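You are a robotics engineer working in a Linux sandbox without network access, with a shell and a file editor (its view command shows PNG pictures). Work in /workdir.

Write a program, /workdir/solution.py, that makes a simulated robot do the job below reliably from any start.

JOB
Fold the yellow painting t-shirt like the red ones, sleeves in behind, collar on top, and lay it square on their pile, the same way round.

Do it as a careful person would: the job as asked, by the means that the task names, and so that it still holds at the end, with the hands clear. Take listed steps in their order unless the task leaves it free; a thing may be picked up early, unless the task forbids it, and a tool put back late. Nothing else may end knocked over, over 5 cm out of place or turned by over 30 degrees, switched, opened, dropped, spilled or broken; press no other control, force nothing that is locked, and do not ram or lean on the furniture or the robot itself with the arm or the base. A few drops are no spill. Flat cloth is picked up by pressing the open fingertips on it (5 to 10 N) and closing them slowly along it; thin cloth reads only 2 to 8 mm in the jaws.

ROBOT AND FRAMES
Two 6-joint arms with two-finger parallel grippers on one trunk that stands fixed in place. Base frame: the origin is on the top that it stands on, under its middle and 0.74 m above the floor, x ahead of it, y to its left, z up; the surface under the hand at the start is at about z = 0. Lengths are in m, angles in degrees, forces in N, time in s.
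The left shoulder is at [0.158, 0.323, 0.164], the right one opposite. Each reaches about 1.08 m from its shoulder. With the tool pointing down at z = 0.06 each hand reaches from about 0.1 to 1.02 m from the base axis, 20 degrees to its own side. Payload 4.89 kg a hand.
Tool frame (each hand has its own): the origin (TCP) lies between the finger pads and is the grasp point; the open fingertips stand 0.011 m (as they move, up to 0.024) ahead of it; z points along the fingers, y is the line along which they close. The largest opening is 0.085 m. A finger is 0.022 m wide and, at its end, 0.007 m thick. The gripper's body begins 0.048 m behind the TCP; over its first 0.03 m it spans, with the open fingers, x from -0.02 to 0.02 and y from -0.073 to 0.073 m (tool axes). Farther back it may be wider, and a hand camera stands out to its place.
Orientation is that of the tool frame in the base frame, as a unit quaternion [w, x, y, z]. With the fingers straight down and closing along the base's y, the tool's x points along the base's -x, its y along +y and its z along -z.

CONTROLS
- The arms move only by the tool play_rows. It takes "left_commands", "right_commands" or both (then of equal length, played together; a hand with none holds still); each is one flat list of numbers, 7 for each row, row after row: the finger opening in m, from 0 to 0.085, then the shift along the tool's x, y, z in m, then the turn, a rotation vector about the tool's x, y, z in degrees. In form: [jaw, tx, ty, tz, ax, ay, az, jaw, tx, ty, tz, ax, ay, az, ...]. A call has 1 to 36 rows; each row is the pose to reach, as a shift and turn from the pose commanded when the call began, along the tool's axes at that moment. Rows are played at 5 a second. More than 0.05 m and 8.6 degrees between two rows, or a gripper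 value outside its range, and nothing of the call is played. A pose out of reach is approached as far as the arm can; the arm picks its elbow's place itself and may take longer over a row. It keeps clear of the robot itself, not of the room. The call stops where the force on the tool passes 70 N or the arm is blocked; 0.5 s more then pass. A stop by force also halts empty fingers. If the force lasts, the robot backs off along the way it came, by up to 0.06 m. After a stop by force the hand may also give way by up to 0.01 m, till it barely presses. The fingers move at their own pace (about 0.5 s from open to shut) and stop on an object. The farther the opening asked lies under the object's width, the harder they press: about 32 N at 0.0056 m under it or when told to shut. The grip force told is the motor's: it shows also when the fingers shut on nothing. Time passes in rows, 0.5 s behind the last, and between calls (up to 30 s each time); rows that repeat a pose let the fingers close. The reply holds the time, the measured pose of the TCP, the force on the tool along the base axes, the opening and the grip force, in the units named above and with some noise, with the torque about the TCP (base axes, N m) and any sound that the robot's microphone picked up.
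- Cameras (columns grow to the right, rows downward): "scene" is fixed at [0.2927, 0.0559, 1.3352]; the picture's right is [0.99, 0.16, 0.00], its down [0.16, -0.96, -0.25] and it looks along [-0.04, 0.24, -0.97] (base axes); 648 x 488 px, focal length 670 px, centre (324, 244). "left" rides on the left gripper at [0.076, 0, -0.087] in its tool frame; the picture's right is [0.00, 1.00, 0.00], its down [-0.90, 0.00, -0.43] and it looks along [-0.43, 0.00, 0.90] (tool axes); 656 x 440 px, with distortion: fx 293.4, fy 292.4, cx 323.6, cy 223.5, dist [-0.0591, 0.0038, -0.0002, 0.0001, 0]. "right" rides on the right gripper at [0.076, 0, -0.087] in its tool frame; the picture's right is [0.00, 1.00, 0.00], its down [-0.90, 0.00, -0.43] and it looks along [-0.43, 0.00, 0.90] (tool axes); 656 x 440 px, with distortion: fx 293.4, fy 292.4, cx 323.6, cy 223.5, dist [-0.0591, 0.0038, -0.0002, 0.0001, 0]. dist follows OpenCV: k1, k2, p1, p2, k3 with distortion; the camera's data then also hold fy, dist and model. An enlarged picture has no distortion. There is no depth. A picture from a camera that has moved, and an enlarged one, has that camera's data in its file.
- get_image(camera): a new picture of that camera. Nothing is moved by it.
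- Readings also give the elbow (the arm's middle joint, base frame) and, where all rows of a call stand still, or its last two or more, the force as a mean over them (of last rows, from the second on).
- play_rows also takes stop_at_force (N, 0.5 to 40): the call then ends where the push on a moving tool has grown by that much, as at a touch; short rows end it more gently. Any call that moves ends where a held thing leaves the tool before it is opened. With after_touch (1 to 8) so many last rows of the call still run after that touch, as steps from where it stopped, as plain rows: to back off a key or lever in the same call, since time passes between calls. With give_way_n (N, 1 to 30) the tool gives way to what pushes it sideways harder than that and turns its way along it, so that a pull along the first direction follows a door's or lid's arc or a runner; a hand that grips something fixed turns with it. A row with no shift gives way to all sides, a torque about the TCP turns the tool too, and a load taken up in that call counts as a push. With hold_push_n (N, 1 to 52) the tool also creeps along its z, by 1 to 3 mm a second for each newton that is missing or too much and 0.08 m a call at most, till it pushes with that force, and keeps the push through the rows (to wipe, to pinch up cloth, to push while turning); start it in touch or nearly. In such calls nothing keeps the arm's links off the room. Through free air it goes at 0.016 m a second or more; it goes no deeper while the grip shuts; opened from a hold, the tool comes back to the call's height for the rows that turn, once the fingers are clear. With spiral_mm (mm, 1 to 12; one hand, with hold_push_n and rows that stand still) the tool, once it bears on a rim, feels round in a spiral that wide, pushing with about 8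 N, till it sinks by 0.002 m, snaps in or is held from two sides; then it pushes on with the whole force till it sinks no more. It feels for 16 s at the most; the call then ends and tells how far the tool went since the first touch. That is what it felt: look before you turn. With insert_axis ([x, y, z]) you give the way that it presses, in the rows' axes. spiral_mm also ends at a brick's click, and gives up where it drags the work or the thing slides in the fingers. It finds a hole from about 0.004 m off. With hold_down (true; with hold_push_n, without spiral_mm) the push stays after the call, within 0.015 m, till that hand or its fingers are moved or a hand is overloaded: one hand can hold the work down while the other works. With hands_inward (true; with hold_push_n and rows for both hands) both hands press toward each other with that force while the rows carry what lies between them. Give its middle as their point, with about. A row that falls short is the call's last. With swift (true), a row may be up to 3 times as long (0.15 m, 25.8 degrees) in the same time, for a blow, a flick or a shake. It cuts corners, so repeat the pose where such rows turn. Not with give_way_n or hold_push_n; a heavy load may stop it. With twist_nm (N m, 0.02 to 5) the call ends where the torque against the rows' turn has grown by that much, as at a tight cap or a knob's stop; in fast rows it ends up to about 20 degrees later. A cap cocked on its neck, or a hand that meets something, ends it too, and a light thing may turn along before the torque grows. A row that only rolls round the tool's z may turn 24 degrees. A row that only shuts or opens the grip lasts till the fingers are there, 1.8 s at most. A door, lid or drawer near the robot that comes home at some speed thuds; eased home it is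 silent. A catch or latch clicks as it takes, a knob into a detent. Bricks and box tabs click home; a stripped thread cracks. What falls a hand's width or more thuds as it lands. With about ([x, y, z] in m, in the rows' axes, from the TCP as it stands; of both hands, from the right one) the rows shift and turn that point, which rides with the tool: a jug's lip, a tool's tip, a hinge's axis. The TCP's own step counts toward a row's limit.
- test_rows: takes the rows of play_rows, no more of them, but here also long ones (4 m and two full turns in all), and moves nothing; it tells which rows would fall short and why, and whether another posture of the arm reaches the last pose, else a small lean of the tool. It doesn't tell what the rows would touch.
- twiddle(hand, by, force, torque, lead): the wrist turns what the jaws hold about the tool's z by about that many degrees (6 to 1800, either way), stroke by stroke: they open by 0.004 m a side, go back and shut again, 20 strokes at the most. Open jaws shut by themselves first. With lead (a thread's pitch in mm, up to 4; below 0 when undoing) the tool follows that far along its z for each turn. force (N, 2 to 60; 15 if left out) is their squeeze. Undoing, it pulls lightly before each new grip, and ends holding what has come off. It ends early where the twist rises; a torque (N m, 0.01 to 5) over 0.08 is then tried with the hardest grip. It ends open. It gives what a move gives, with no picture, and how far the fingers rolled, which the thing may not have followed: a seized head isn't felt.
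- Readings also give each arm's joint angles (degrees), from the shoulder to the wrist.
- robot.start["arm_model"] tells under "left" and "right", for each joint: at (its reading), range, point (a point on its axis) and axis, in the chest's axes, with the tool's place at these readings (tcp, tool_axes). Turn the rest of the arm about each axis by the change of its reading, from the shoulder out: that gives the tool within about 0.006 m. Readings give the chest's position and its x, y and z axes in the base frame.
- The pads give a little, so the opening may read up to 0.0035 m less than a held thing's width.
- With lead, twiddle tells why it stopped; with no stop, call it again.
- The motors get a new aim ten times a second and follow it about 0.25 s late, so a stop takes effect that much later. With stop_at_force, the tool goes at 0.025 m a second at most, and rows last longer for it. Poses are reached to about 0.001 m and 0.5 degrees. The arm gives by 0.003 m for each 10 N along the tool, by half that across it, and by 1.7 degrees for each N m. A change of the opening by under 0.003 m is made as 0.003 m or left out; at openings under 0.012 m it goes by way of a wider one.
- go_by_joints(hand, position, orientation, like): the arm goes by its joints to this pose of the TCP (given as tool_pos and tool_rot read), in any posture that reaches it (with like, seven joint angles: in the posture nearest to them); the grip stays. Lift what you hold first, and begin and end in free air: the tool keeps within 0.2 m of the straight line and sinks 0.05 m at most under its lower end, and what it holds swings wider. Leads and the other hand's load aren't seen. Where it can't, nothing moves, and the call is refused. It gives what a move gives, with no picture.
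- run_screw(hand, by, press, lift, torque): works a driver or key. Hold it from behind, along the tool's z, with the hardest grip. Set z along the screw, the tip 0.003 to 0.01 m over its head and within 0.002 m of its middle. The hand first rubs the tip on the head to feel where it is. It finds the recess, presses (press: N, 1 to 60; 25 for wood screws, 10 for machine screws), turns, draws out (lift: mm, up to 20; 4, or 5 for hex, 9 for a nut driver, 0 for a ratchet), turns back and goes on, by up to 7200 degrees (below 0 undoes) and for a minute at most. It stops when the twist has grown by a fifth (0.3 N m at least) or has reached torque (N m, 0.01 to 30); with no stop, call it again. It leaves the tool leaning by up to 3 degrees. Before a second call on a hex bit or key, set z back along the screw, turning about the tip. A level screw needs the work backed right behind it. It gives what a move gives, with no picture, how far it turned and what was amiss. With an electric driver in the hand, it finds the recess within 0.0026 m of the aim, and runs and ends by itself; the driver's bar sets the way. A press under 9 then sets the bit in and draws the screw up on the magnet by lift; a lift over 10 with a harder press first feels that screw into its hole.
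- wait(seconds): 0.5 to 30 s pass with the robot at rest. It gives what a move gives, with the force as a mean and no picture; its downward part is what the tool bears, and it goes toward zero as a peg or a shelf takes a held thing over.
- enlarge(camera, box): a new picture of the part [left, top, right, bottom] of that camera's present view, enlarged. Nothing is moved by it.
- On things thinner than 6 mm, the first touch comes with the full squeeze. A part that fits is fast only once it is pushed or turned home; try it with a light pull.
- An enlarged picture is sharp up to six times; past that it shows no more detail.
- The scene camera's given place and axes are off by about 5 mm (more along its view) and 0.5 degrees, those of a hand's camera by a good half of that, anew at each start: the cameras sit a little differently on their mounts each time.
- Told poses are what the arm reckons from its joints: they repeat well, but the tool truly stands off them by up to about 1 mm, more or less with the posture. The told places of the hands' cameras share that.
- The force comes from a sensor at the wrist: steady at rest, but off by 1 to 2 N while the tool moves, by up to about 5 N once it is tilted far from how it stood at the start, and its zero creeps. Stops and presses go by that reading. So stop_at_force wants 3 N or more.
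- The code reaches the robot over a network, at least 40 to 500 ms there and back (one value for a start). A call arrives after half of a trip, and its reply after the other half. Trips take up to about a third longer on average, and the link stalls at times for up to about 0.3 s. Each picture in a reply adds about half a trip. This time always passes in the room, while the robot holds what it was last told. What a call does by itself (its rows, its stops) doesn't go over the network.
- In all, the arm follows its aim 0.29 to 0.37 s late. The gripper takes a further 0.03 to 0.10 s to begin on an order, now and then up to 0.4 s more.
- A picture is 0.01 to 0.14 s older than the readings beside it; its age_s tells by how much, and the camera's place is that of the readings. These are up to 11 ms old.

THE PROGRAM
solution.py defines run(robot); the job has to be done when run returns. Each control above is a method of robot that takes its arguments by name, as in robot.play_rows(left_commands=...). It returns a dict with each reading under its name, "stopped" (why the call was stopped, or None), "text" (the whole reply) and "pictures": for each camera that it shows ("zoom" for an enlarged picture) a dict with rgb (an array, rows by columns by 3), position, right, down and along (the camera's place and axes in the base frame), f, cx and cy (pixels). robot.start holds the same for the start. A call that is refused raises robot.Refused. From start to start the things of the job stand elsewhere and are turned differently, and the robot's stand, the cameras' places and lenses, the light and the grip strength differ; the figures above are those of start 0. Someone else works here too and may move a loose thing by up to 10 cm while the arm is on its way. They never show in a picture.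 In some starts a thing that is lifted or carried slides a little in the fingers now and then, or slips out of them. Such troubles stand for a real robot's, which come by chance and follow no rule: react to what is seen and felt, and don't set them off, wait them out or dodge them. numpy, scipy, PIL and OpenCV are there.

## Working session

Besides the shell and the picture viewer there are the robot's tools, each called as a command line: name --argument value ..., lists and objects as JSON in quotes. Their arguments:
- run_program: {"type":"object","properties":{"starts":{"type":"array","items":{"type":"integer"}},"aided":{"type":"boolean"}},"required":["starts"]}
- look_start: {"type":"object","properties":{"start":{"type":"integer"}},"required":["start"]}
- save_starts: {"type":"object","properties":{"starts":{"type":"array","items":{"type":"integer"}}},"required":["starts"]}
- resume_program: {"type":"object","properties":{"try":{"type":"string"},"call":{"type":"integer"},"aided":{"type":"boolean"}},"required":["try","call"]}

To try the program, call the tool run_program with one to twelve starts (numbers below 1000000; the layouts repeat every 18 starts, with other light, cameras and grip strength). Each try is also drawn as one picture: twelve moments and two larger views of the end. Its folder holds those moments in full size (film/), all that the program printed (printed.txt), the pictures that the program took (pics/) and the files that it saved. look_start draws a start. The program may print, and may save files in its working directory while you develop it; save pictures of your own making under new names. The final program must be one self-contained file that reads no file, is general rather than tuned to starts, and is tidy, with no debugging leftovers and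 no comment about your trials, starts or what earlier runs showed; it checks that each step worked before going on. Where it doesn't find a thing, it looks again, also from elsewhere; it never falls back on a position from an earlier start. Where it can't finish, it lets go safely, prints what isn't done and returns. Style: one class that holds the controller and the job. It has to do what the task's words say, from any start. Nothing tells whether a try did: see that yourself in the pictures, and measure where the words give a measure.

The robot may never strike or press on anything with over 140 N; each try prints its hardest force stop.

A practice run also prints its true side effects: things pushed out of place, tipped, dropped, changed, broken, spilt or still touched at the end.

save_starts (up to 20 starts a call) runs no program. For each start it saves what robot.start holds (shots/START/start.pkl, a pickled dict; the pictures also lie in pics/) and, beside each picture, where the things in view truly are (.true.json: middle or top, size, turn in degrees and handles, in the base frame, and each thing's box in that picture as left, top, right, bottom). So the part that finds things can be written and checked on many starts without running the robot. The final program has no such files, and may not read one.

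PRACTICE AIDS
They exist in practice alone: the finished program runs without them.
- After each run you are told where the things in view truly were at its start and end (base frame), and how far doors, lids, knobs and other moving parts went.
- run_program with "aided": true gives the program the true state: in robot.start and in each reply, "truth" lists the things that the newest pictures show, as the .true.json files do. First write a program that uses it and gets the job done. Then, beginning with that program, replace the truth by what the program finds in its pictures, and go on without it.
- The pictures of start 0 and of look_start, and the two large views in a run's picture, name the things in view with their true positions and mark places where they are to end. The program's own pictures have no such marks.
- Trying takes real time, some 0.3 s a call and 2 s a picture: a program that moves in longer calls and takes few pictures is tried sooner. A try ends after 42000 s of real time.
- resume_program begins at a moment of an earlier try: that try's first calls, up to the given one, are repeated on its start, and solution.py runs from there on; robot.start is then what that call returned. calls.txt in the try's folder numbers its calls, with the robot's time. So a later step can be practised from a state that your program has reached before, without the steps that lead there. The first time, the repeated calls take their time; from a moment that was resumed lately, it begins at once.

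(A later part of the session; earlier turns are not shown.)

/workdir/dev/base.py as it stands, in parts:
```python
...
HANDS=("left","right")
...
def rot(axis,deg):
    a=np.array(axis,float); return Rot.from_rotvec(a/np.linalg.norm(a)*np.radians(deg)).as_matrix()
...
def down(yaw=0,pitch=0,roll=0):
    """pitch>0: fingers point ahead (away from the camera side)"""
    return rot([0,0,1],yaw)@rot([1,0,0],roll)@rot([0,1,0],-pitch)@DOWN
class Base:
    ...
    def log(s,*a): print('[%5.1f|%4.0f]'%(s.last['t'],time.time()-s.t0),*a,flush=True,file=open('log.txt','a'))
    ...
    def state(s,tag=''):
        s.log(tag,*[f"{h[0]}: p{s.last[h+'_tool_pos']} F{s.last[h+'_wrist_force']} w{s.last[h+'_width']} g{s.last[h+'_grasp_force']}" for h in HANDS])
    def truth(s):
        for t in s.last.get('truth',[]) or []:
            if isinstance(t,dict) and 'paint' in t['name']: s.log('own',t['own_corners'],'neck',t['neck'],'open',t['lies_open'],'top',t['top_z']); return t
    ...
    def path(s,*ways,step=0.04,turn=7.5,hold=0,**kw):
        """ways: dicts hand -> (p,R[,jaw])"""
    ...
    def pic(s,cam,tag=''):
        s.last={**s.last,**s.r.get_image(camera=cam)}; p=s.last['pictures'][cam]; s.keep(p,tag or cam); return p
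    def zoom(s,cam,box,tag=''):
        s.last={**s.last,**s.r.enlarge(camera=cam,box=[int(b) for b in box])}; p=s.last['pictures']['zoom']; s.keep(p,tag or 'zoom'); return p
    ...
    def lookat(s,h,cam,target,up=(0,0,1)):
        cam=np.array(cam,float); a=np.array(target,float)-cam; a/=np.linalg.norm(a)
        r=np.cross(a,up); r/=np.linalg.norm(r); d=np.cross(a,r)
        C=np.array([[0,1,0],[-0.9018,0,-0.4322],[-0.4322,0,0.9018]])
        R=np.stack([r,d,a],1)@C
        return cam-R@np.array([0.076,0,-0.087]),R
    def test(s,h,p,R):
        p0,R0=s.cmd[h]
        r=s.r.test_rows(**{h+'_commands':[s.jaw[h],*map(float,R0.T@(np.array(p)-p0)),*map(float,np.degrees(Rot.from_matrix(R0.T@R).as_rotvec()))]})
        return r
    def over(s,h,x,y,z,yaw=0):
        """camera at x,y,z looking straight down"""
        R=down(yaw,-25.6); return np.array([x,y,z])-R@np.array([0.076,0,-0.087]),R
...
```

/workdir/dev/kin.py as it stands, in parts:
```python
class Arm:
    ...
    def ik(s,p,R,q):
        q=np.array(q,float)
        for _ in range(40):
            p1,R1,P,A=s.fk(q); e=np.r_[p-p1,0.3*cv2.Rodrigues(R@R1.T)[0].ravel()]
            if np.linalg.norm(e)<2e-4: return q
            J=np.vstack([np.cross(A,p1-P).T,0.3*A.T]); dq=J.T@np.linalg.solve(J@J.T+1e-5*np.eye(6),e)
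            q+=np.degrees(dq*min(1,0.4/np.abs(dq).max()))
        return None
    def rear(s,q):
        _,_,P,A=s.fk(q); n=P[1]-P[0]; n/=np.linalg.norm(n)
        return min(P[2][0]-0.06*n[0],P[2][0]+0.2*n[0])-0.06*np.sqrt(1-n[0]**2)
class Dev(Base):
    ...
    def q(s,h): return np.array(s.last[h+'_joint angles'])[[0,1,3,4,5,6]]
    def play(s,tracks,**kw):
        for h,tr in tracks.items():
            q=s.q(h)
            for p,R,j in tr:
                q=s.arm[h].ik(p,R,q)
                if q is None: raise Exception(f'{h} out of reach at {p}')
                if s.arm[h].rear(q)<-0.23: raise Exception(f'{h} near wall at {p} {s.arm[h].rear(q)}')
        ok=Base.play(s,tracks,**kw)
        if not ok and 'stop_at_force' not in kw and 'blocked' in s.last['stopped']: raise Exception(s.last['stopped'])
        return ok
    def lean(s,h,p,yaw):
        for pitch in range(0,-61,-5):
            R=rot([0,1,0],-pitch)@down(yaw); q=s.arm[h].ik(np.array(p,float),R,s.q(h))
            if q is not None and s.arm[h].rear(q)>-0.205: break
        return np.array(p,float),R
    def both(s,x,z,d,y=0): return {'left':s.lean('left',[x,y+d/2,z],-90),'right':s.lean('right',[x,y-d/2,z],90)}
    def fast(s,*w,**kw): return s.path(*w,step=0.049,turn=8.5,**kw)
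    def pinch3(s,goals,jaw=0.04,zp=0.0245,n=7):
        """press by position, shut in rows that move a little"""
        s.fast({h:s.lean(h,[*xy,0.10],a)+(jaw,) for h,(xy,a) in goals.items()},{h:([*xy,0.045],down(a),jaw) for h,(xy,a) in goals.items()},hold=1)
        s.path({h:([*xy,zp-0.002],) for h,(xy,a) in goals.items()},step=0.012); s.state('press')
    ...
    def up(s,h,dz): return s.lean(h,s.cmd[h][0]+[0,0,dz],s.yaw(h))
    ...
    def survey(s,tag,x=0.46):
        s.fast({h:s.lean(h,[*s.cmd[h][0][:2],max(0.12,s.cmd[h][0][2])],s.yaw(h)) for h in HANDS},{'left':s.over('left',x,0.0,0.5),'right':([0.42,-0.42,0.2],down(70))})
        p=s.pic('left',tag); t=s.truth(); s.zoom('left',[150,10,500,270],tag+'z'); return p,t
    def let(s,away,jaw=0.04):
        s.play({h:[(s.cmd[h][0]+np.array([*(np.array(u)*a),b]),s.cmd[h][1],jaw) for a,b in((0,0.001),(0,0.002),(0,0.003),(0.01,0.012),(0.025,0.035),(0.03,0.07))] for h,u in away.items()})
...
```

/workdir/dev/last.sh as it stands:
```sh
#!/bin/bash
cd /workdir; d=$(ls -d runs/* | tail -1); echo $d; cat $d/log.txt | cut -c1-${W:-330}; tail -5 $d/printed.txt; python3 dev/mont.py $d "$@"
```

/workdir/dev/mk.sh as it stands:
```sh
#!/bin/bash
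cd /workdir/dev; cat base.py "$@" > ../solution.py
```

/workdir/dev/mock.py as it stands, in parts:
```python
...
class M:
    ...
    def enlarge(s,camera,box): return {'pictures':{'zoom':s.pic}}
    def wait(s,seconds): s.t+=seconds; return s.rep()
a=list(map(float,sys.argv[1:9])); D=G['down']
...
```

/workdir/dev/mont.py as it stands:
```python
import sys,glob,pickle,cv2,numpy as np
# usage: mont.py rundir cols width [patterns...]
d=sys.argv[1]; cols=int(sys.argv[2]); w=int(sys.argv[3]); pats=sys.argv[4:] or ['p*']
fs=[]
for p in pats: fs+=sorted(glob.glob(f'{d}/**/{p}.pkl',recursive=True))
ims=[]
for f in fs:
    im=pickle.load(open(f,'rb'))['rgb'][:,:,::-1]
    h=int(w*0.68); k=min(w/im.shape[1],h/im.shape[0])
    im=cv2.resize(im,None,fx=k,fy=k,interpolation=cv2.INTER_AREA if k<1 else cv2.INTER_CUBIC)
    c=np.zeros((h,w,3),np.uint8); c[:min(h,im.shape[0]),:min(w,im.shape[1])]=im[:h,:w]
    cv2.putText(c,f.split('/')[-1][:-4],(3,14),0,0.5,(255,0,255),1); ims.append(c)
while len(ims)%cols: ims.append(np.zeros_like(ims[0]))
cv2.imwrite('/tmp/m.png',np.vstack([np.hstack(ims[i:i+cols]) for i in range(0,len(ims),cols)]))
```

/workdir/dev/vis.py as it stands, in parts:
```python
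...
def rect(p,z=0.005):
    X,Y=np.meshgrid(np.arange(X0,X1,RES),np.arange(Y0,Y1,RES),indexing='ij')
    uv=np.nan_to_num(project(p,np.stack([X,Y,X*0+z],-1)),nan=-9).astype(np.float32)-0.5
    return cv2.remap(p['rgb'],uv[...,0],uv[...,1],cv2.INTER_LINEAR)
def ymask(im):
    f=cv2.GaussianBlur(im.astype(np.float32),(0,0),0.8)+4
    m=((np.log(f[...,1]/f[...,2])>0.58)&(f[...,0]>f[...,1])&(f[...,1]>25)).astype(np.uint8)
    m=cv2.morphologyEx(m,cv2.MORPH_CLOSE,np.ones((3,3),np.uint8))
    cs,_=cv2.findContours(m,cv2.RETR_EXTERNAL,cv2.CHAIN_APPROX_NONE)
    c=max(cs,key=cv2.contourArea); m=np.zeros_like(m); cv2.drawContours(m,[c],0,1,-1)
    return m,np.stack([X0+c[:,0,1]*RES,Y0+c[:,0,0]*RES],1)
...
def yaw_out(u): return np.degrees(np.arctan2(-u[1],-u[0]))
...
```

```bash
cd /workdir/dev; python3 - <<'EOF'
s=open('kin.py').read()
a=s.index("    def play(s,tracks,**kw):"); b=s.index("        ok=Base.play")
s=s[:a]+'''    def play(s,tracks,**kw):
        out={}
        for h,tr in tracks.items():
            q=s.q(h); need=[]
            for p,R,j in tr:
                for pitch in range(0,60,2):
                    q1=s.arm[h].ik(p,rot([0,1,0],pitch)@R,q)
                    if q1 is None: raise Exception(f'{h} out of reach at {p}')
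                    if s.arm[h].rear(q1)>-0.222: break
                else: raise Exception(f'{h} near wall at {p}')
                q=q1; need.append(pitch)
            k=np.arange(len(tr)); need=[max(np.array(need)-4*abs(k-i)) for i in k]
            out[h]=[(*s.cmd[h],s.jaw[h])]+[(p,rot([0,1,0],a)@R,j) for (p,R,j),a in zip(tr,need)]
        tracks={h:[] for h in out}; f=3 if kw.get('swift') else 1
        for i in range(1,len(tr)+1):
            n=int(np.ceil(max(1,*[max(np.linalg.norm(o[i][0]-o[i-1][0])/0.0495/f,np.degrees(Rot.from_matrix(o[i-1][1].T@o[i][1]).magnitude())/8.55/f) for o in out.values()])))
            for h,o in out.items():
                (p0,R0,j0),(p1,R1,j1)=o[i-1],o[i]; rv=Rot.from_matrix(R0.T@R1).as_rotvec()
                tracks[h]+=[(p0+(p1-p0)*k/n,R0@Rot.from_rotvec(rv*k/n).as_matrix(),j1) for k in range(1,n+1)]
'''+s[b:]
open('kin.py','w').write(s)
EOF
./mk.sh vis.py kin.py e6.py; python3 mock.py 0.47 0.0 0.39 0 0.42 -0.45 0.25 60 /workdir/runs/009_start0/p08_left.pkl 2>&1 | tail -6
```

```text
[ 63.1|   0] press l: p[0.42, 0.35, 0.2] F[0, 0, 0] w0.005 g0 r: p[0.15, -0.138, 0.0225] F[0, 0, 0] w0.005 g0
[ 65.0|   0] shut l: p[0.42, 0.35, 0.2] F[0, 0, 0] w0.005 g0 r: p[0.15, -0.138, 0.0255] F[0, 0, 0] w0.005 g0
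[ 71.7|   0] own [[0.13, 0.15, 0], [0.13, -0.15, 0], [0.42, 0.25, 0], [0.42, -0.25, 0]] neck [0.5, 0, 0] open 1 top 0
```

resume_program --try "009_start0" --call 45 --aided true

```text
start 0: the program ran to its end; ended at 186 s after 35 calls; force stops 0; side effects: none; picture: runs/010_start0/film.png
truly, at the start (base frame, m): painting t-shirt middle [0.231, 0.147, 0.026], its own corners (two of the hem, then the upper outer ends) [[0.212, 0.146, 0.001], [0.266, 0.107, 0.001], [0.301, 0.082, 0.005], [0.141, 0.188, 0.001]], the middle of its top edge [0.277, 0.042, 0.001], 24% lying open; teal box left front ear middle [0.47, 0.622, 0.002], turned to -0.0 degrees (shut 90.0, open 0.0); teal box left side middle [0.382, 0.622, 0.002], turned to 0.0 degrees (shut 90.0, open 0.0); teal box front wall middle [0.468, 0.745, 0.002], turned to -0.0 degrees (shut 90.0, open 0.0); teal box wall top middle [0.493, 0.745, 0.002], turned to -0.0 degrees (shut 90.0, open 0.0); teal box inner wall middle [0.517, 0.745, 0.002], turned to 0.0 degrees (shut 90.0, open 0.0); teal box middle [0.382, 0.745, 0.002], turned 90.0 degrees; teal box left back ear middle [0.297, 0.622, 0.002], turned to 0.0 degrees (shut 90.0, open 0.0); teal box back wall middle [0.296, 0.745, 0.002], turned to -0.0 degrees (shut 90.0, open 0.0); folded red t-shirt middle [0.31, 0.433, 0.031], turned 85.0 degrees; teal box right front ear middle [0.47, 0.868, 0.002], turned to -0.0 degrees (shut 90.0, open 0.0); folded red t-shirt middle [0.3, 0.435, 0.01], turned 83.0 degrees; teal box left lid wing middle [0.213, 0.632, 0.002], turned to 0.0 degrees (shut 90.0, open 0.0); teal box right side middle [0.382, 0.868, 0.002], turned to 0.0 degrees (shut 90.0, open 0.0); teal box lid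 middle [0.216, 0.745, 0.002], turned to -0.0 degrees (shut 90.0, open 0.0); teal box right back ear middle [0.297, 0.868, 0.002], turned to 0.0 degrees (shut 90.0, open 0.0)
truly, at the end (base frame, m): painting t-shirt middle [0.324, 0.009, 0.009], its own corners (two of the hem, then the upper outer ends) [[0.106, -0.072, 0.008], [0.134, 0.069, 0.021], [0.436, 0.131, 0.017], [0.409, -0.013, 0.017]], the middle of its top edge [0.493, 0.01, 0.002], 58% lying open
truly, parts that move: teal box left front ear turns from 90 (shut) to 0 (open) degrees: -0 at the start, -0 to -0 on the way, -0 at the end; teal box left side turns from 90 (shut) to 0 (open) degrees: 0 at the start, 0 to 0 on the way, 0 at the end; teal box front wall turns from 90 (shut) to 0 (open) degrees: -0 at the start, -0 to -0 on the way, -0 at the end; teal box wall top turns from 90 (shut) to 0 (open) degrees: -0 at the start, -0 to -0 on the way, -0 at the end; teal box inner wall turns from 90 (shut) to 0 (open) degrees: 0 at the start, 0 to 0 on the way, 0 at the end; teal box left back ear turns from 90 (shut) to 0 (open) degrees: 0 at the start, 0 to 0 on the way, 0 at the end; teal box back wall turns from 90 (shut) to 0 (open) degrees: -0 at the start, -0 to -0 on the way, -0 at the end; teal box right front ear turns from 90 (shut) to 0 (open) degrees: -0 at the start, -0 to -0 on the way, -0 at the end
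```

```bash
W=150 /workdir/dev/last.sh 2 700 *pinch *z
```

```text
runs/010_start0
[ 89.2|   0]  l: p[0.4717, 0.0001, 0.3886] F[-1.5, -0.1, -0.4] w0.0403 g0.2 r: p[0.4211, -0.4499, 0.2496] F[0.1, 0.4, -0.5] w0.04 g0.2
[ 89.2|   1] [0.452 0.1  ] [ 0.41  -0.202] [ 0.99046743 -0.13774713]
[ 95.0|  14] press l: p[0.4338, 0.084, 0.0243] F[0.5, 1.1, 6.8] w0.0408 g0.6 r: p[0.3991, -0.1829, 0.0245] F[-0.1, -0.4, 8.5] w0.0403 g1.0
[103.0| 116] shut l: p[0.4341, 0.0836, 0.0265] F[-0.3, 0.4, 3.8] w0.0039 g9.4 r: p[0.3996, -0.1826, 0.0264] F[-1.5, 0.0, 9.0] w0.0036 g22.1
[106.5| 160] up l: p[0.5004, 0.1344, 0.4596] F[-0.5, 0.3, -1.1] w0.0036 g8.5 r: p[0.5019, -0.1342, 0.4584] F[0.0, 0.0, -0.4] w0.0036 g21.6
[106.5| 160] own [[0.503, -0.149, 0.442], [0.501, 0.149, 0.441], [0.52, 0.169, 0.098], [0.508, -0.178, 0.107]] neck [0.503, 0.007, 0.034] open 0.14 to
[110.5| 207] laid l: p[0.1385, 0.1344, 0.0366] F[-0.3, 0.0, -0.1] w0.0039 g8.6 r: p[0.1412, -0.1334, 0.0342] F[-0.1, 0.2, 0.7] w0.0036 g21.8
[115.9| 230] own [[0.11, -0.146, 0.016], [0.126, 0.135, 0.018], [0.463, 0.144, 0.016], [0.435, -0.176, 0.03]] neck [0.491, 0.007, 0.002] open 0.87 top
[115.9| 230] left [0.33908998 0.15729627] 0.060299906666175074
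[119.6| 240] press l: p[0.3383, 0.157, 0.0247] F[-0.7, 1.0, 5.6] w0.04 g0.6 r: p[0.4201, -0.4204, 0.1998] F[-0.3, 0.6, -0.6] w0.0403 g0.0
[126.9| 330] shut l: p[0.3382, 0.1566, 0.0264] F[0.4, 0.1, 3.6] w0.0029 g10.0 r: p[0.4201, -0.4203, 0.1998] F[-0.4, 0.7, -0.8] w0.0403 g0.0
[130.9| 369] right [ 0.43030218 -0.17939252] 0.08925497861506318
[137.0| 384] press l: p[0.419, 0.3496, 0.2001] F[0.2, 0.2, -0.8] w0.0403 g0.1 r: p[0.4319, -0.179, 0.0252] F[-2.2, 1.3, 10.6] w0.0411 g2.0
[145.4| 493] shut l: p[0.4189, 0.3495, 0.2001] F[0.0, 0.3, -0.8] w0.0403 g0.0 r: p[0.4325, -0.179, 0.0276] F[-1.3, 2.1, 8.3] w0.0039 g25.9
[152.7| 546] own [[0.116, -0.12, 0.027], [0.143, 0.152, 0.014], [0.436, 0.132, 0.017], [0.415, -0.013, 0.017]] neck [0.493, 0.011, 0.002] open 0.64 to
[152.7| 546] left [0.1463907 0.1236766] 0.03315322543654908
[157.0| 555] press l: p[0.1444, 0.1238, 0.025] F[-0.4, 1.5, 3.0] w0.0408 g0.4 r: p[0.4196, -0.4201, 0.1996] F[0.2, 0.6, -0.4] w0.04 g0.0
[160.6| 598] shut l: p[0.1452, 0.124, 0.0271] F[0.4, -0.5, 1.3] w0.0039 g31.6 r: p[0.4197, -0.42, 0.1996] F[-0.1, 0.7, -0.8] w0.04 g0.1
[164.5| 635] right [ 0.12958686 -0.13333687] 0.03315322543654911
[171.4| 650] press l: p[0.4189, 0.3498, 0.1999] F[-1.0, 1.0, -0.1] w0.04 g0.1 r: p[0.1311, -0.132, 0.0244] F[-0.5, 0.2, 8.3] w0.0403 g1.2
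[178.7| 739] shut l: p[0.4189, 0.3497, 0.1999] F[-0.5, 1.1, -0.2] w0.04 g0.0 r: p[0.1316, -0.1317, 0.0264] F[-0.4, 1.4, 7.6] w0.0031 g7.5
[185.7| 781] own [[0.106, -0.072, 0.008], [0.134, 0.069, 0.021], [0.436, 0.131, 0.017], [0.409, -0.013, 0.017]] neck [0.493, 0.01, 0.002] open 0.58 to
```

View /tmp/m.png

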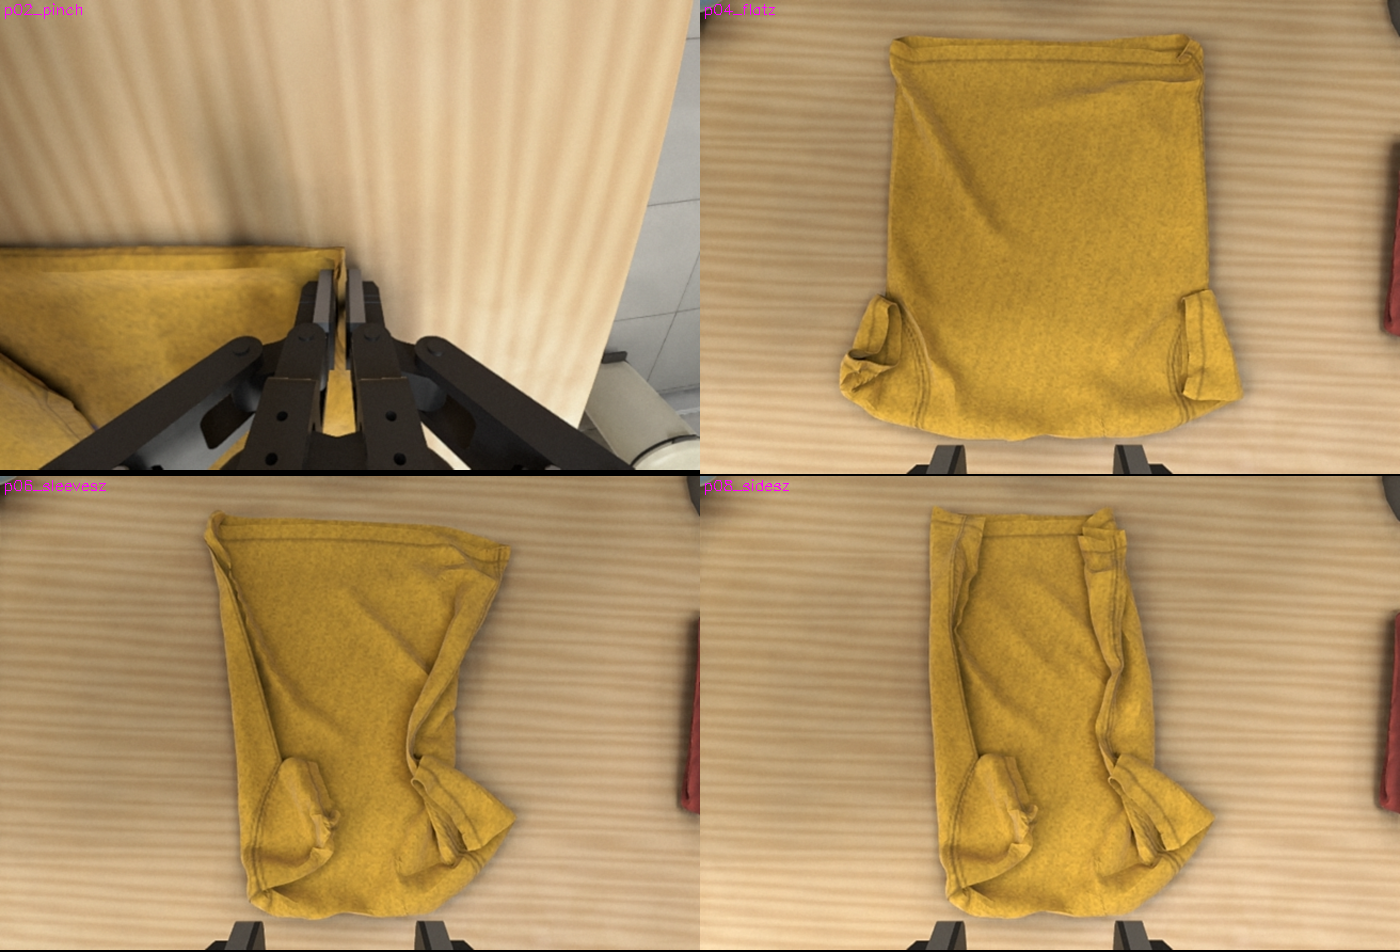

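```bash
cd /workdir/dev; cat >> kin.py <<'EOF'
    def pinch5(s,goals,jaw=0.04,zp=0.0245,shift=0.009):
        """goals: hand -> (xy, R, inward direction)"""
        s.fast({h:([*xy,0.10],R,jaw) for h,(xy,R,u) in goals.items()},{h:([*xy,0.045],) for h,(xy,R,u) in goals.items()},{h:([*xy,0.033],) for h,(xy,R,u) in goals.items()},{h:([*xy,zp-0.002],) for h,(xy,R,u) in goals.items()})
        s.state('press')
        js=list(np.arange(jaw-0.007,0.0115,-0.007))+[0,0]; n=len(js)
        s.play({h:[(np.array([*(xy+u*shift*(k+1)/n),zp-0.002+0.003*(k+1)/n]),s.cmd[h][1],j) for k,j in enumerate(js)] for h,(xy,R,u) in goals.items()}); s.state('shut')
    def arc2(s,goals,zend=0.04):
        """goals: hand -> (to, rise, R)"""
        out=[]
        for u,v in((0.08,0.35),(0.28,0.8),(0.5,1),(0.72,0.8),(0.92,0.35),(1,0)):
            w={}
            for h,(to,rise,R) in goals.items():
                a,R0=s.cmd[h]; b=np.array([*to,zend])
                w[h]=(a+(b-a)*u+[0,0,rise*v],R0@Rot.from_rotvec(Rot.from_matrix(R0.T@R).as_rotvec()*u).as_matrix())
            out.append(w)
        return out
EOF
cat > e7.py <<'EOF'
def run(robot):
    s=Dev(robot); s.state(); s.jaw={h:0.04 for h in HANDS}
    p=s.pic('left'); m,c=ymask(rect(p))
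    L=c[np.argmax(c@[1,0.6])]; R=c[np.argmax(c@[1,-0.6])]; e=(L-R)/np.linalg.norm(L-R); n=np.array([e[1],-e[0]])
    gl=L-0.013*n-0.016*e; gr=R-0.013*n+0.016*e
    s.fast({'left':([0.44,0.15,0.25],down(-60))})
    s.pinch5({'left':(gl,down(yaw_out(e)),-n),'right':(gr,down(yaw_out(-e)),-n)})
    d=np.linalg.norm(gl-gr)+0.003
    s.fast({h:s.up(h,0.08) for h in HANDS},s.both(0.45,0.35,d),s.both(0.56,0.5,d),s.both(0.61,0.5,d),hold=1); s.state('up'); s.truth()
    s.fast(s.both(0.56,0.43,d),s.both(0.41,0.27,d),s.both(0.27,0.12,d),s.both(0.19,0.045,d),s.both(0.135,0.035,d)); s.state('laid')
    s.let({h:(-1,0) for h in HANDS})
    p,t=s.survey('flat',0.5); m,c=ymask(rect(p))
    own=np.array(t['own_corners'])[:,:2]; hem=own[:2].mean(0); ax=np.array(t['neck'][:2])-hem; ax/=np.linalg.norm(ax); e=np.array([-ax[1],ax[0]])
    def sleeves(c,lim):
        n=0
        for h,sg in(('left',1),('right',-1)):
            w=(c-hem)@e*sg; w[(c-hem)@ax<0.27]=0
            if w.max()<lim: continue
            k=c[w>w.max()-0.012].mean(0); g=k-0.01*e*sg; dist=(k-hem)@e*sg-0.095; s.log(h,g,dist); n+=1
            if h=='right': s.fast({'left':s.up('left',0.05)},{'left':([0.42,0.35,0.2],down(-30)),'right':([*g,0.15],down(yaw_out(-ax)))})
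            s.pinch5({h:(g,down(yaw_out(-ax)),-e*sg)})
            s.path(*s.arc2({h:(k-(2*dist-0.04)*e*sg,dist*0.6,down(yaw_out(-ax)))}),step=0.04); s.let({h:-e*sg})
        return n
    sleeves(c,0.1)
    p,t=s.survey('sleeves',0.5); m,c=ymask(rect(p))
    G={};T={}
    for h,sg in(('left',1),('right',-1)):
        k=c[np.argmax((c-hem)@(e*sg-ax))]; g=k+0.018*ax-0.012*e*sg; dist=(k-hem)@e*sg-0.095; s.log(h,g,dist)
        R=rot([*ax,0],-12*sg)@down(yaw_out(-ax))
        G[h]=(g,down(yaw_out(-ax)),-e*sg); T[h]=(g-(2*dist-0.04)*e*sg,dist*0.55,rot([*ax,0],-20*sg)@down(yaw_out(-ax)))
    s.fast({'left':([0.35,0.2,0.2],down(0))})
    s.pinch5(G); s.path(*s.arc2(T)); s.state('hemfold'); s.let({'left':(0,0),'right':(0,0)},jaw=0.03)
    s.fast({'left':([0.25,0.15,0.15],),'right':([0.25,-0.15,0.15],)})
    p,t=s.survey('sides',0.5); m,c=ymask(rect(p))
    if sleeves(c,0.115): p,t=s.survey('fixed',0.5); m,c=ymask(rect(p))
    G={};T={}; top=((c-hem)@ax).max()
    for h,sg in(('left',1),('right',-1)):
        k=c[np.argmax((c-hem)@(e*sg-ax))]; g=k+0.015*ax-0.02*e*sg; s0=(k-hem)@ax; dist=top-0.229-s0; s.log(h,g,dist)
        G[h]=(g,down(yaw_out(e*sg)),ax); T[h]=(g+(2*dist-0.055)*ax,dist*0.7,down(yaw_out(e*sg)))
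    s.fast({'left':([0.35,0.15,0.2],down(-60))})
    s.pinch5(G); s.path(*s.arc2(T,0.055)); s.state('fold'); s.let({h:ax for h in HANDS})
    p,t=s.survey('packet',0.5)
EOF
./mk.sh vis.py kin.py e7.py; python3 mock.py 0.47 0.0 0.39 0 0.42 -0.45 0.25 60 /workdir/runs/009_start0/p08_left.pkl 2>&1 | tail -6
```

```text
[ 80.7|   1] shut l: p[0.18, 0.194, 0.0255] F[0, 0, 0] w0.005 g0 r: p[0.178, -0.21, 0.0255] F[0, 0, 0] w0.005 g0
[ 82.6|   1] fold l: p[0.25, 0.194, 0.055] F[0, 0, 0] w0.005 g0 r: p[0.252, -0.21, 0.055] F[0, 0, 0] w0.005 g0
[ 87.6|   1] own [[0.13, 0.15, 0], [0.13, -0.15, 0], [0.42, 0.25, 0], [0.42, -0.25, 0]] neck [0.5, 0, 0] open 1 top 0
```

resume_program --try "009_start0" --call 45 --aided true

```text
start 0: the program ran to its end; ended at 172 s after 39 calls; force stops 0; side effects: none; picture: runs/011_start0/film.png
truly, at the start (base frame, m): painting t-shirt middle [0.231, 0.147, 0.026], its own corners (two of the hem, then the upper outer ends) [[0.212, 0.146, 0.001], [0.266, 0.107, 0.001], [0.301, 0.082, 0.005], [0.141, 0.188, 0.001]], the middle of its top edge [0.277, 0.042, 0.001], 24% lying open; teal box left front ear middle [0.47, 0.622, 0.002], turned to -0.0 degrees (shut 90.0, open 0.0); teal box left side middle [0.382, 0.622, 0.002], turned to 0.0 degrees (shut 90.0, open 0.0); teal box front wall middle [0.468, 0.745, 0.002], turned to -0.0 degrees (shut 90.0, open 0.0); teal box wall top middle [0.493, 0.745, 0.002], turned to -0.0 degrees (shut 90.0, open 0.0); teal box inner wall middle [0.517, 0.745, 0.002], turned to 0.0 degrees (shut 90.0, open 0.0); teal box middle [0.382, 0.745, 0.002], turned 90.0 degrees; teal box left back ear middle [0.297, 0.622, 0.002], turned to 0.0 degrees (shut 90.0, open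 0.0); teal box back wall middle [0.296, 0.745, 0.002], turned to -0.0 degrees (shut 90.0, open 0.0); folded red t-shirt middle [0.31, 0.433, 0.031], turned 85.0 degrees; teal box right front ear middle [0.47, 0.868, 0.002], turned to -0.0 degrees (shut 90.0, open 0.0); folded red t-shirt middle [0.3, 0.435, 0.01], turned 83.0 degrees; teal box left lid wing middle [0.213, 0.632, 0.002], turned to 0.0 degrees (shut 90.0, open 0.0); teal box right side middle [0.382, 0.868, 0.002], turned to 0.0 degrees (shut 90.0, open 0.0); teal box lid middle [0.216, 0.745, 0.002], turned to -0.0 degrees (shut 90.0, open 0.0); teal box right back ear middle [0.297, 0.868, 0.002], turned to 0.0 degrees (shut 90.0, open 0.0)
truly, at the end (base frame, m): painting t-shirt middle [0.39, 0.0, 0.013], its own corners (two of the hem, then the upper outer ends) [[0.463, -0.068, 0.04], [0.47, 0.087, 0.042], [0.428, 0.001, 0.01], [0.392, -0.01, 0.015]], the middle of its top edge [0.51, 0.009, 0.002], 32% lying open
truly, parts that move: teal box left front ear turns from 90 (shut) to 0 (open) degrees: -0 at the start, -0 to -0 on the way, -0 at the end; teal box left side turns from 90 (shut) to 0 (open) degrees: 0 at the start, 0 to 0 on the way, 0 at the end; teal box front wall turns from 90 (shut) to 0 (open) degrees: -0 at the start, -0 to -0 on the way, -0 at the end; teal box wall top turns from 90 (shut) to 0 (open) degrees: -0 at the start, -0 to -0 on the way, -0 at the end; teal box inner wall turns from 90 (shut) to 0 (open) degrees: 0 at the start, 0 to 0 on the way, 0 at the end; teal box left back ear turns from 90 (shut) to 0 (open) degrees: 0 at the start, 0 to 0 on the way, 0 at the end; teal box back wall turns from 90 (shut) to 0 (open) degrees: -0 at the start, -0 to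 -0 on the way, -0 at the end; teal box right front ear turns from 90 (shut) to 0 (open) degrees: -0 at the start, -0 to -0 on the way, -0 at the end
```

```bash
W=150 /workdir/dev/last.sh 3 600 '*z' | sed 's/p\[[^]]*\] //g'
```

```text
runs/011_start0
[ 89.2|   0]  l: F[-1.5, -0.1, -0.4] w0.0403 g0.2 r: F[0.1, 0.4, -0.5] w0.04 g0.2
[ 94.8|  12] press l: F[0.0, 1.2, 5.1] w0.0408 g0.8 r: F[-0.6, -0.2, 8.4] w0.0403 g1.2
[ 96.7|  39] shut l: F[0.9, 0.6, 2.9] w0.0031 g26.7 r: F[1.9, -0.6, 6.5] w0.0031 g32.3
[100.5|  89] up l: F[-0.4, 0.4, 0.2] w0.0031 g25.6 r: F[-0.4, 0.0, -0.7] w0.0031 g31.9
[100.5|  89] own [[0.614, -0.152, 0.482], [0.611, 0.151, 0.479], [0.632, 0.165, 0.139], [0.638, -0.166, 0.146]] neck [0.618, 0.007, 0.074] open 0.13 t
[104.7| 144] laid l: F[0.7, 0.5, -0.1] w0.0031 g26.4 r: F[0.3, 0.8, 0.9] w0.0031 g32.1
[110.1| 168] own [[0.107, -0.145, 0.019], [0.117, 0.145, 0.018], [0.452, 0.207, 0.016], [0.419, -0.199, 0.003]] neck [0.522, 0.013, 0.002] open 0.92 t
[110.1| 168] left [0.41597545 0.19546844] 0.10073684944207628
[114.2| 188] press l: F[-1.5, -0.8, 9.1] w0.0377 g1.8 r: F[0.2, 0.2, -0.2] w0.0403 g0.2
[116.2| 219] shut l: F[-0.2, 2.2, 6.0] w0.0031 g31.4 r: F[0.1, 0.3, 0.0] w0.0403 g0.1
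[120.3| 267] right [ 0.41263045 -0.20411029] 0.1285351590402442
[125.2| 280] press l: F[0.5, -0.4, 0.2] w0.0403 g0.1 r: F[-2.3, 1.3, 10.4] w0.0411 g1.9
[127.2| 305] shut l: F[0.7, -0.3, 0.1] w0.0403 g0.0 r: F[0.3, -2.7, 9.2] w0.0029 g31.8
[135.0| 349] own [[0.105, -0.076, 0.013], [0.123, 0.151, 0.016], [0.438, 0.007, 0.013], [0.401, -0.003, 0.019]] neck [0.52, 0.01, 0.002] open 0.63 top
[135.0| 350] left [0.14037126 0.14257647] 0.058605732161140955
[135.0| 350] right [ 0.12161066 -0.08943558] 0.00669523445221637
[141.4| 363] press l: F[-1.5, 0.4, 6.4] w0.0403 g0.7 r: F[-1.1, 2.1, 11.5] w0.0408 g2.6
[143.3| 390] shut l: F[0.3, 1.1, 0.2] w0.0039 g8.8 r: F[0.6, -1.7, 9.5] w0.0044 g19.4
[145.3| 420] OFF right [ 0.002  0.01  -0.002] right hand out of reach, approached as far as the arm can: row 5 (row 5: the arm would meet the robot's 
[145.3| 420] OFF left [-0.001  0.006  0.011] right hand out of reach, approached as far as the arm can: row 5 (row 5: the arm would meet the robot's b
[145.3| 420] hemfold l: F[1.0, 0.0, 0.2] w0.0039 g9.5 r: F[-0.3, 0.9, 0.1] w0.0039 g31.9
[153.1| 445] own [[0.098, -0.091, 0.015], [0.118, 0.07, 0.022], [0.432, 0.004, 0.013], [0.394, -0.007, 0.019]] neck [0.515, 0.011, 0.002] open 0.59 to
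[153.1| 445] left [0.12362629 0.04448542] 0.18568428305035772
[153.1| 445] right [ 0.12035864 -0.10153468] 0.1935778770947598
[160.0| 465] press l: F[0.1, 2.6, 8.7] w0.0395 g1.5 r: F[0.7, -1.2, 11.9] w0.038 g1.7
[162.2| 493] shut l: F[-2.4, -0.8, 6.6] w0.0031 g10.3 r: F[-2.2, 1.0, 9.4] w0.0052 g32.0
[166.7| 553] fold l: F[-0.4, 0.9, -0.4] w0.0029 g8.6 r: F[-1.1, 0.8, 0.3] w0.0047 g31.7
[172.0| 579] own [[0.463, -0.068, 0.04], [0.47, 0.087, 0.042], [0.428, 0.001, 0.01], [0.392, -0.01, 0.015]] neck [0.51, 0.009, 0.002] open 0.32 top 0.
```

View /tmp/m.png

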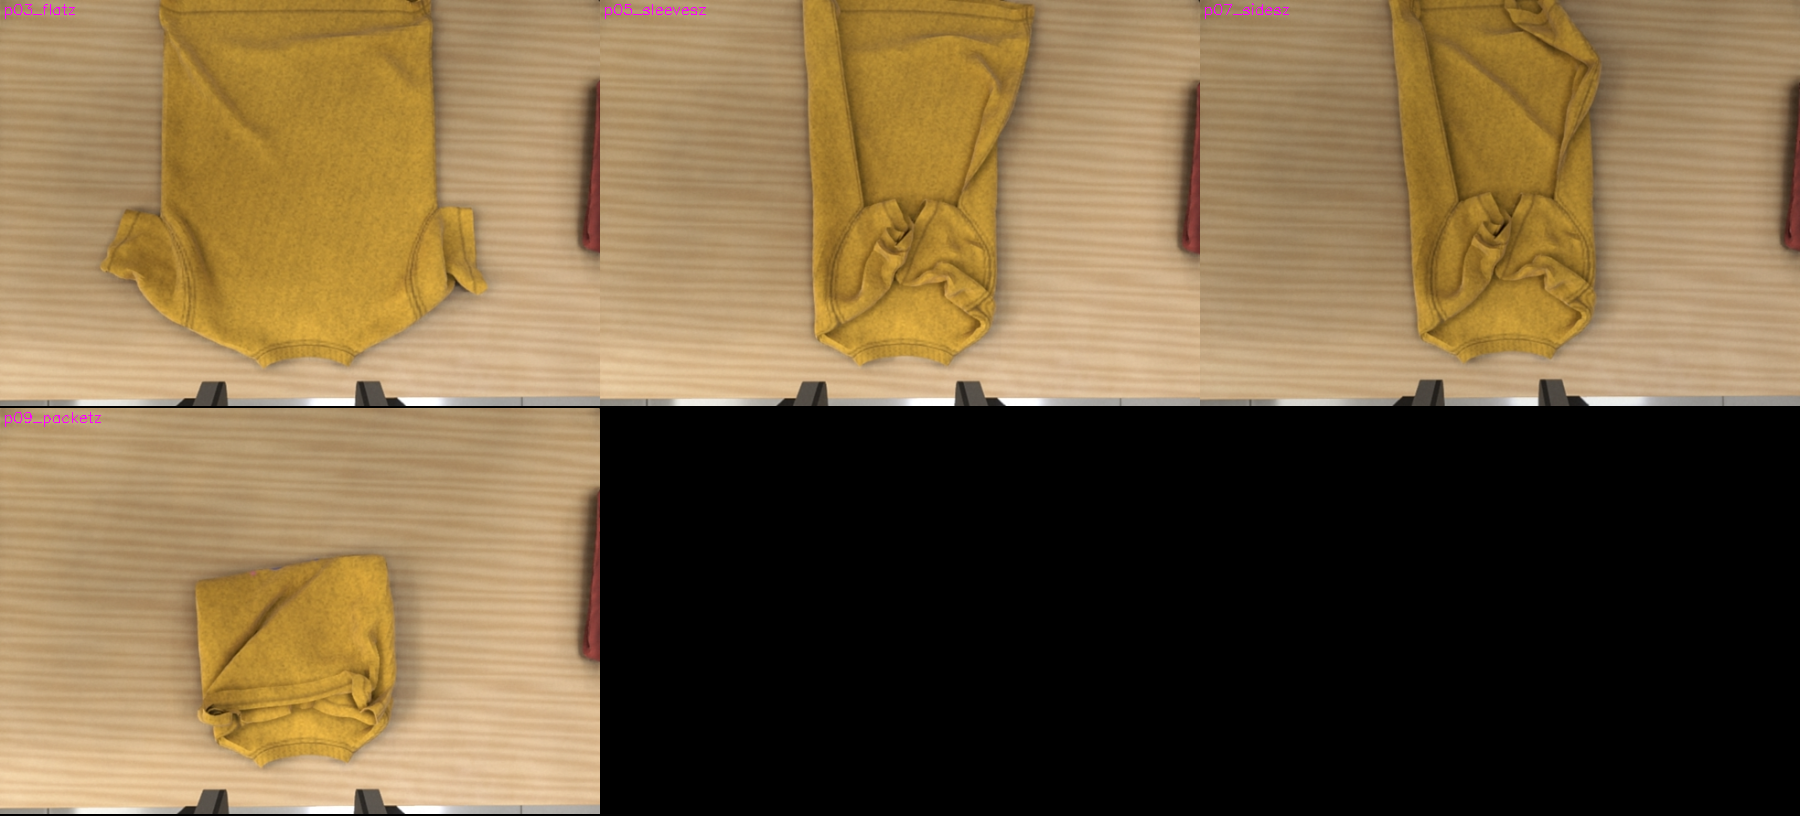

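```bash
cd /workdir/dev; tail -4 ../runs/011_start0/calls.txt; cat > e8.py <<'EOF'
def run(robot):
    s=Dev(robot); s.state(); s.jaw={h:0.04 for h in HANDS}
    p=s.pic('left'); m,c=ymask(rect(p,0.01))
    k=c[np.abs(c[:,1]+0.005)<0.003]; k=k[np.argmin(k[:,0])]; s.log(k)
    s.pinch5({'left':(k+[0.014,0],down(-90),np.array([1.,0]))},jaw=0.06,zp=0.0245,shift=0.009); s.pic('left','pinch')
    def tip(x,y,z,pitch,yaw=-90):
        R=rot([0,0,1],yaw+90)@rot([0,1,0],-pitch)@down(-90); return {'left':(np.array([x,y,z])-0.024*R[:,2],R)}
    s.fast(tip(0.37,0,0.07,0),tip(0.44,0,0.18,-20),{**tip(0.47,0.03,0.3,-45),'right':s.lookat('right',[0.2,-0.33,0.25],[0.47,0.03,0.1])},hold=2); s.state('hang')
    s.pic('right','hang'); s.zoom('right',[200,40,460,300],'hangz')
    C=np.array([0.31,0.433]); u=np.array([0.996,-0.087])
    def at(a,h,pitch): return tip(*(C+u*(a-0.1145)),0.042+h,pitch,-95)
    for a,h,pt in((-0.02,0.24,-45),(-0.02,0.24,-60),(0,0.2,-45),(0,0.2,-60)): s.log(a,h,pt,s.test('left',*at(a,h,pt)['left'])['text'])
    s.fast(tip(0.4,0.35,0.3,-55),{**at(-0.015,0.24,-55),'right':s.lookat('right',[0.5,0.0,0.25],[0.25,0.43,0.05])},hold=3); s.state('over'); s.pic('right','over')
    s.path(at(0,0.2,-55),at(0.1,0.1,-55),step=0.025); s.zoom('right',[200,60,460,280],'midz')
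    s.path(at(0.19,0.025,-55),at(0.215,0.012,-55),step=0.025); s.state('laid'); s.zoom('right',[200,60,460,280],'laidz')
    R=s.cmd['left'][1]; p0=s.cmd['left'][0]
    s.play({'left':[(p0+[a,0,b],R,0.03) for a,b in((0,0.002),(0,0.004),(0.015,0.006),(0.035,0.012),(0.05,0.04),(0.05,0.08))]})
    s.fast({'left':s.over('left',0.4,0.433,0.45)}); s.zoom('right',[200,60,460,280],'endz'); s.pic('left','end'); s.zoom('left',[200,50,450,270],'endz'); s.truth()
EOF
./mk.sh vis.py kin.py e8.py; sed -i "s/    def wait(/    def test_rows(s,**k): return {'text':''}\n    def wait(/" mock.py; python3 mock.py 0.53 0.0 0.39 0 0.42 -0.42 0.2 70 /workdir/runs/011_start0/p08_packet.pkl 2>&1 | tail -6
```

```text
81 168.7 s play_rows
82 172.0 s play_rows
83 172.1 s get_image
84 172.3 s enlarge
    return s.play(tr,**kw)
           ~~~~~~^^^^^^^^^
  File "/workdir/solution.py", line 164, in play
    if q1 is None: raise Exception(f'{h} out of reach at {p}')
                   ^^^^^^^^^^^^^^^^^^^^^^^^^^^^^^^^^^^^^^^^^^^
Exception: right out of reach at [ 0.34686854 -0.34500861  0.19345464]
```

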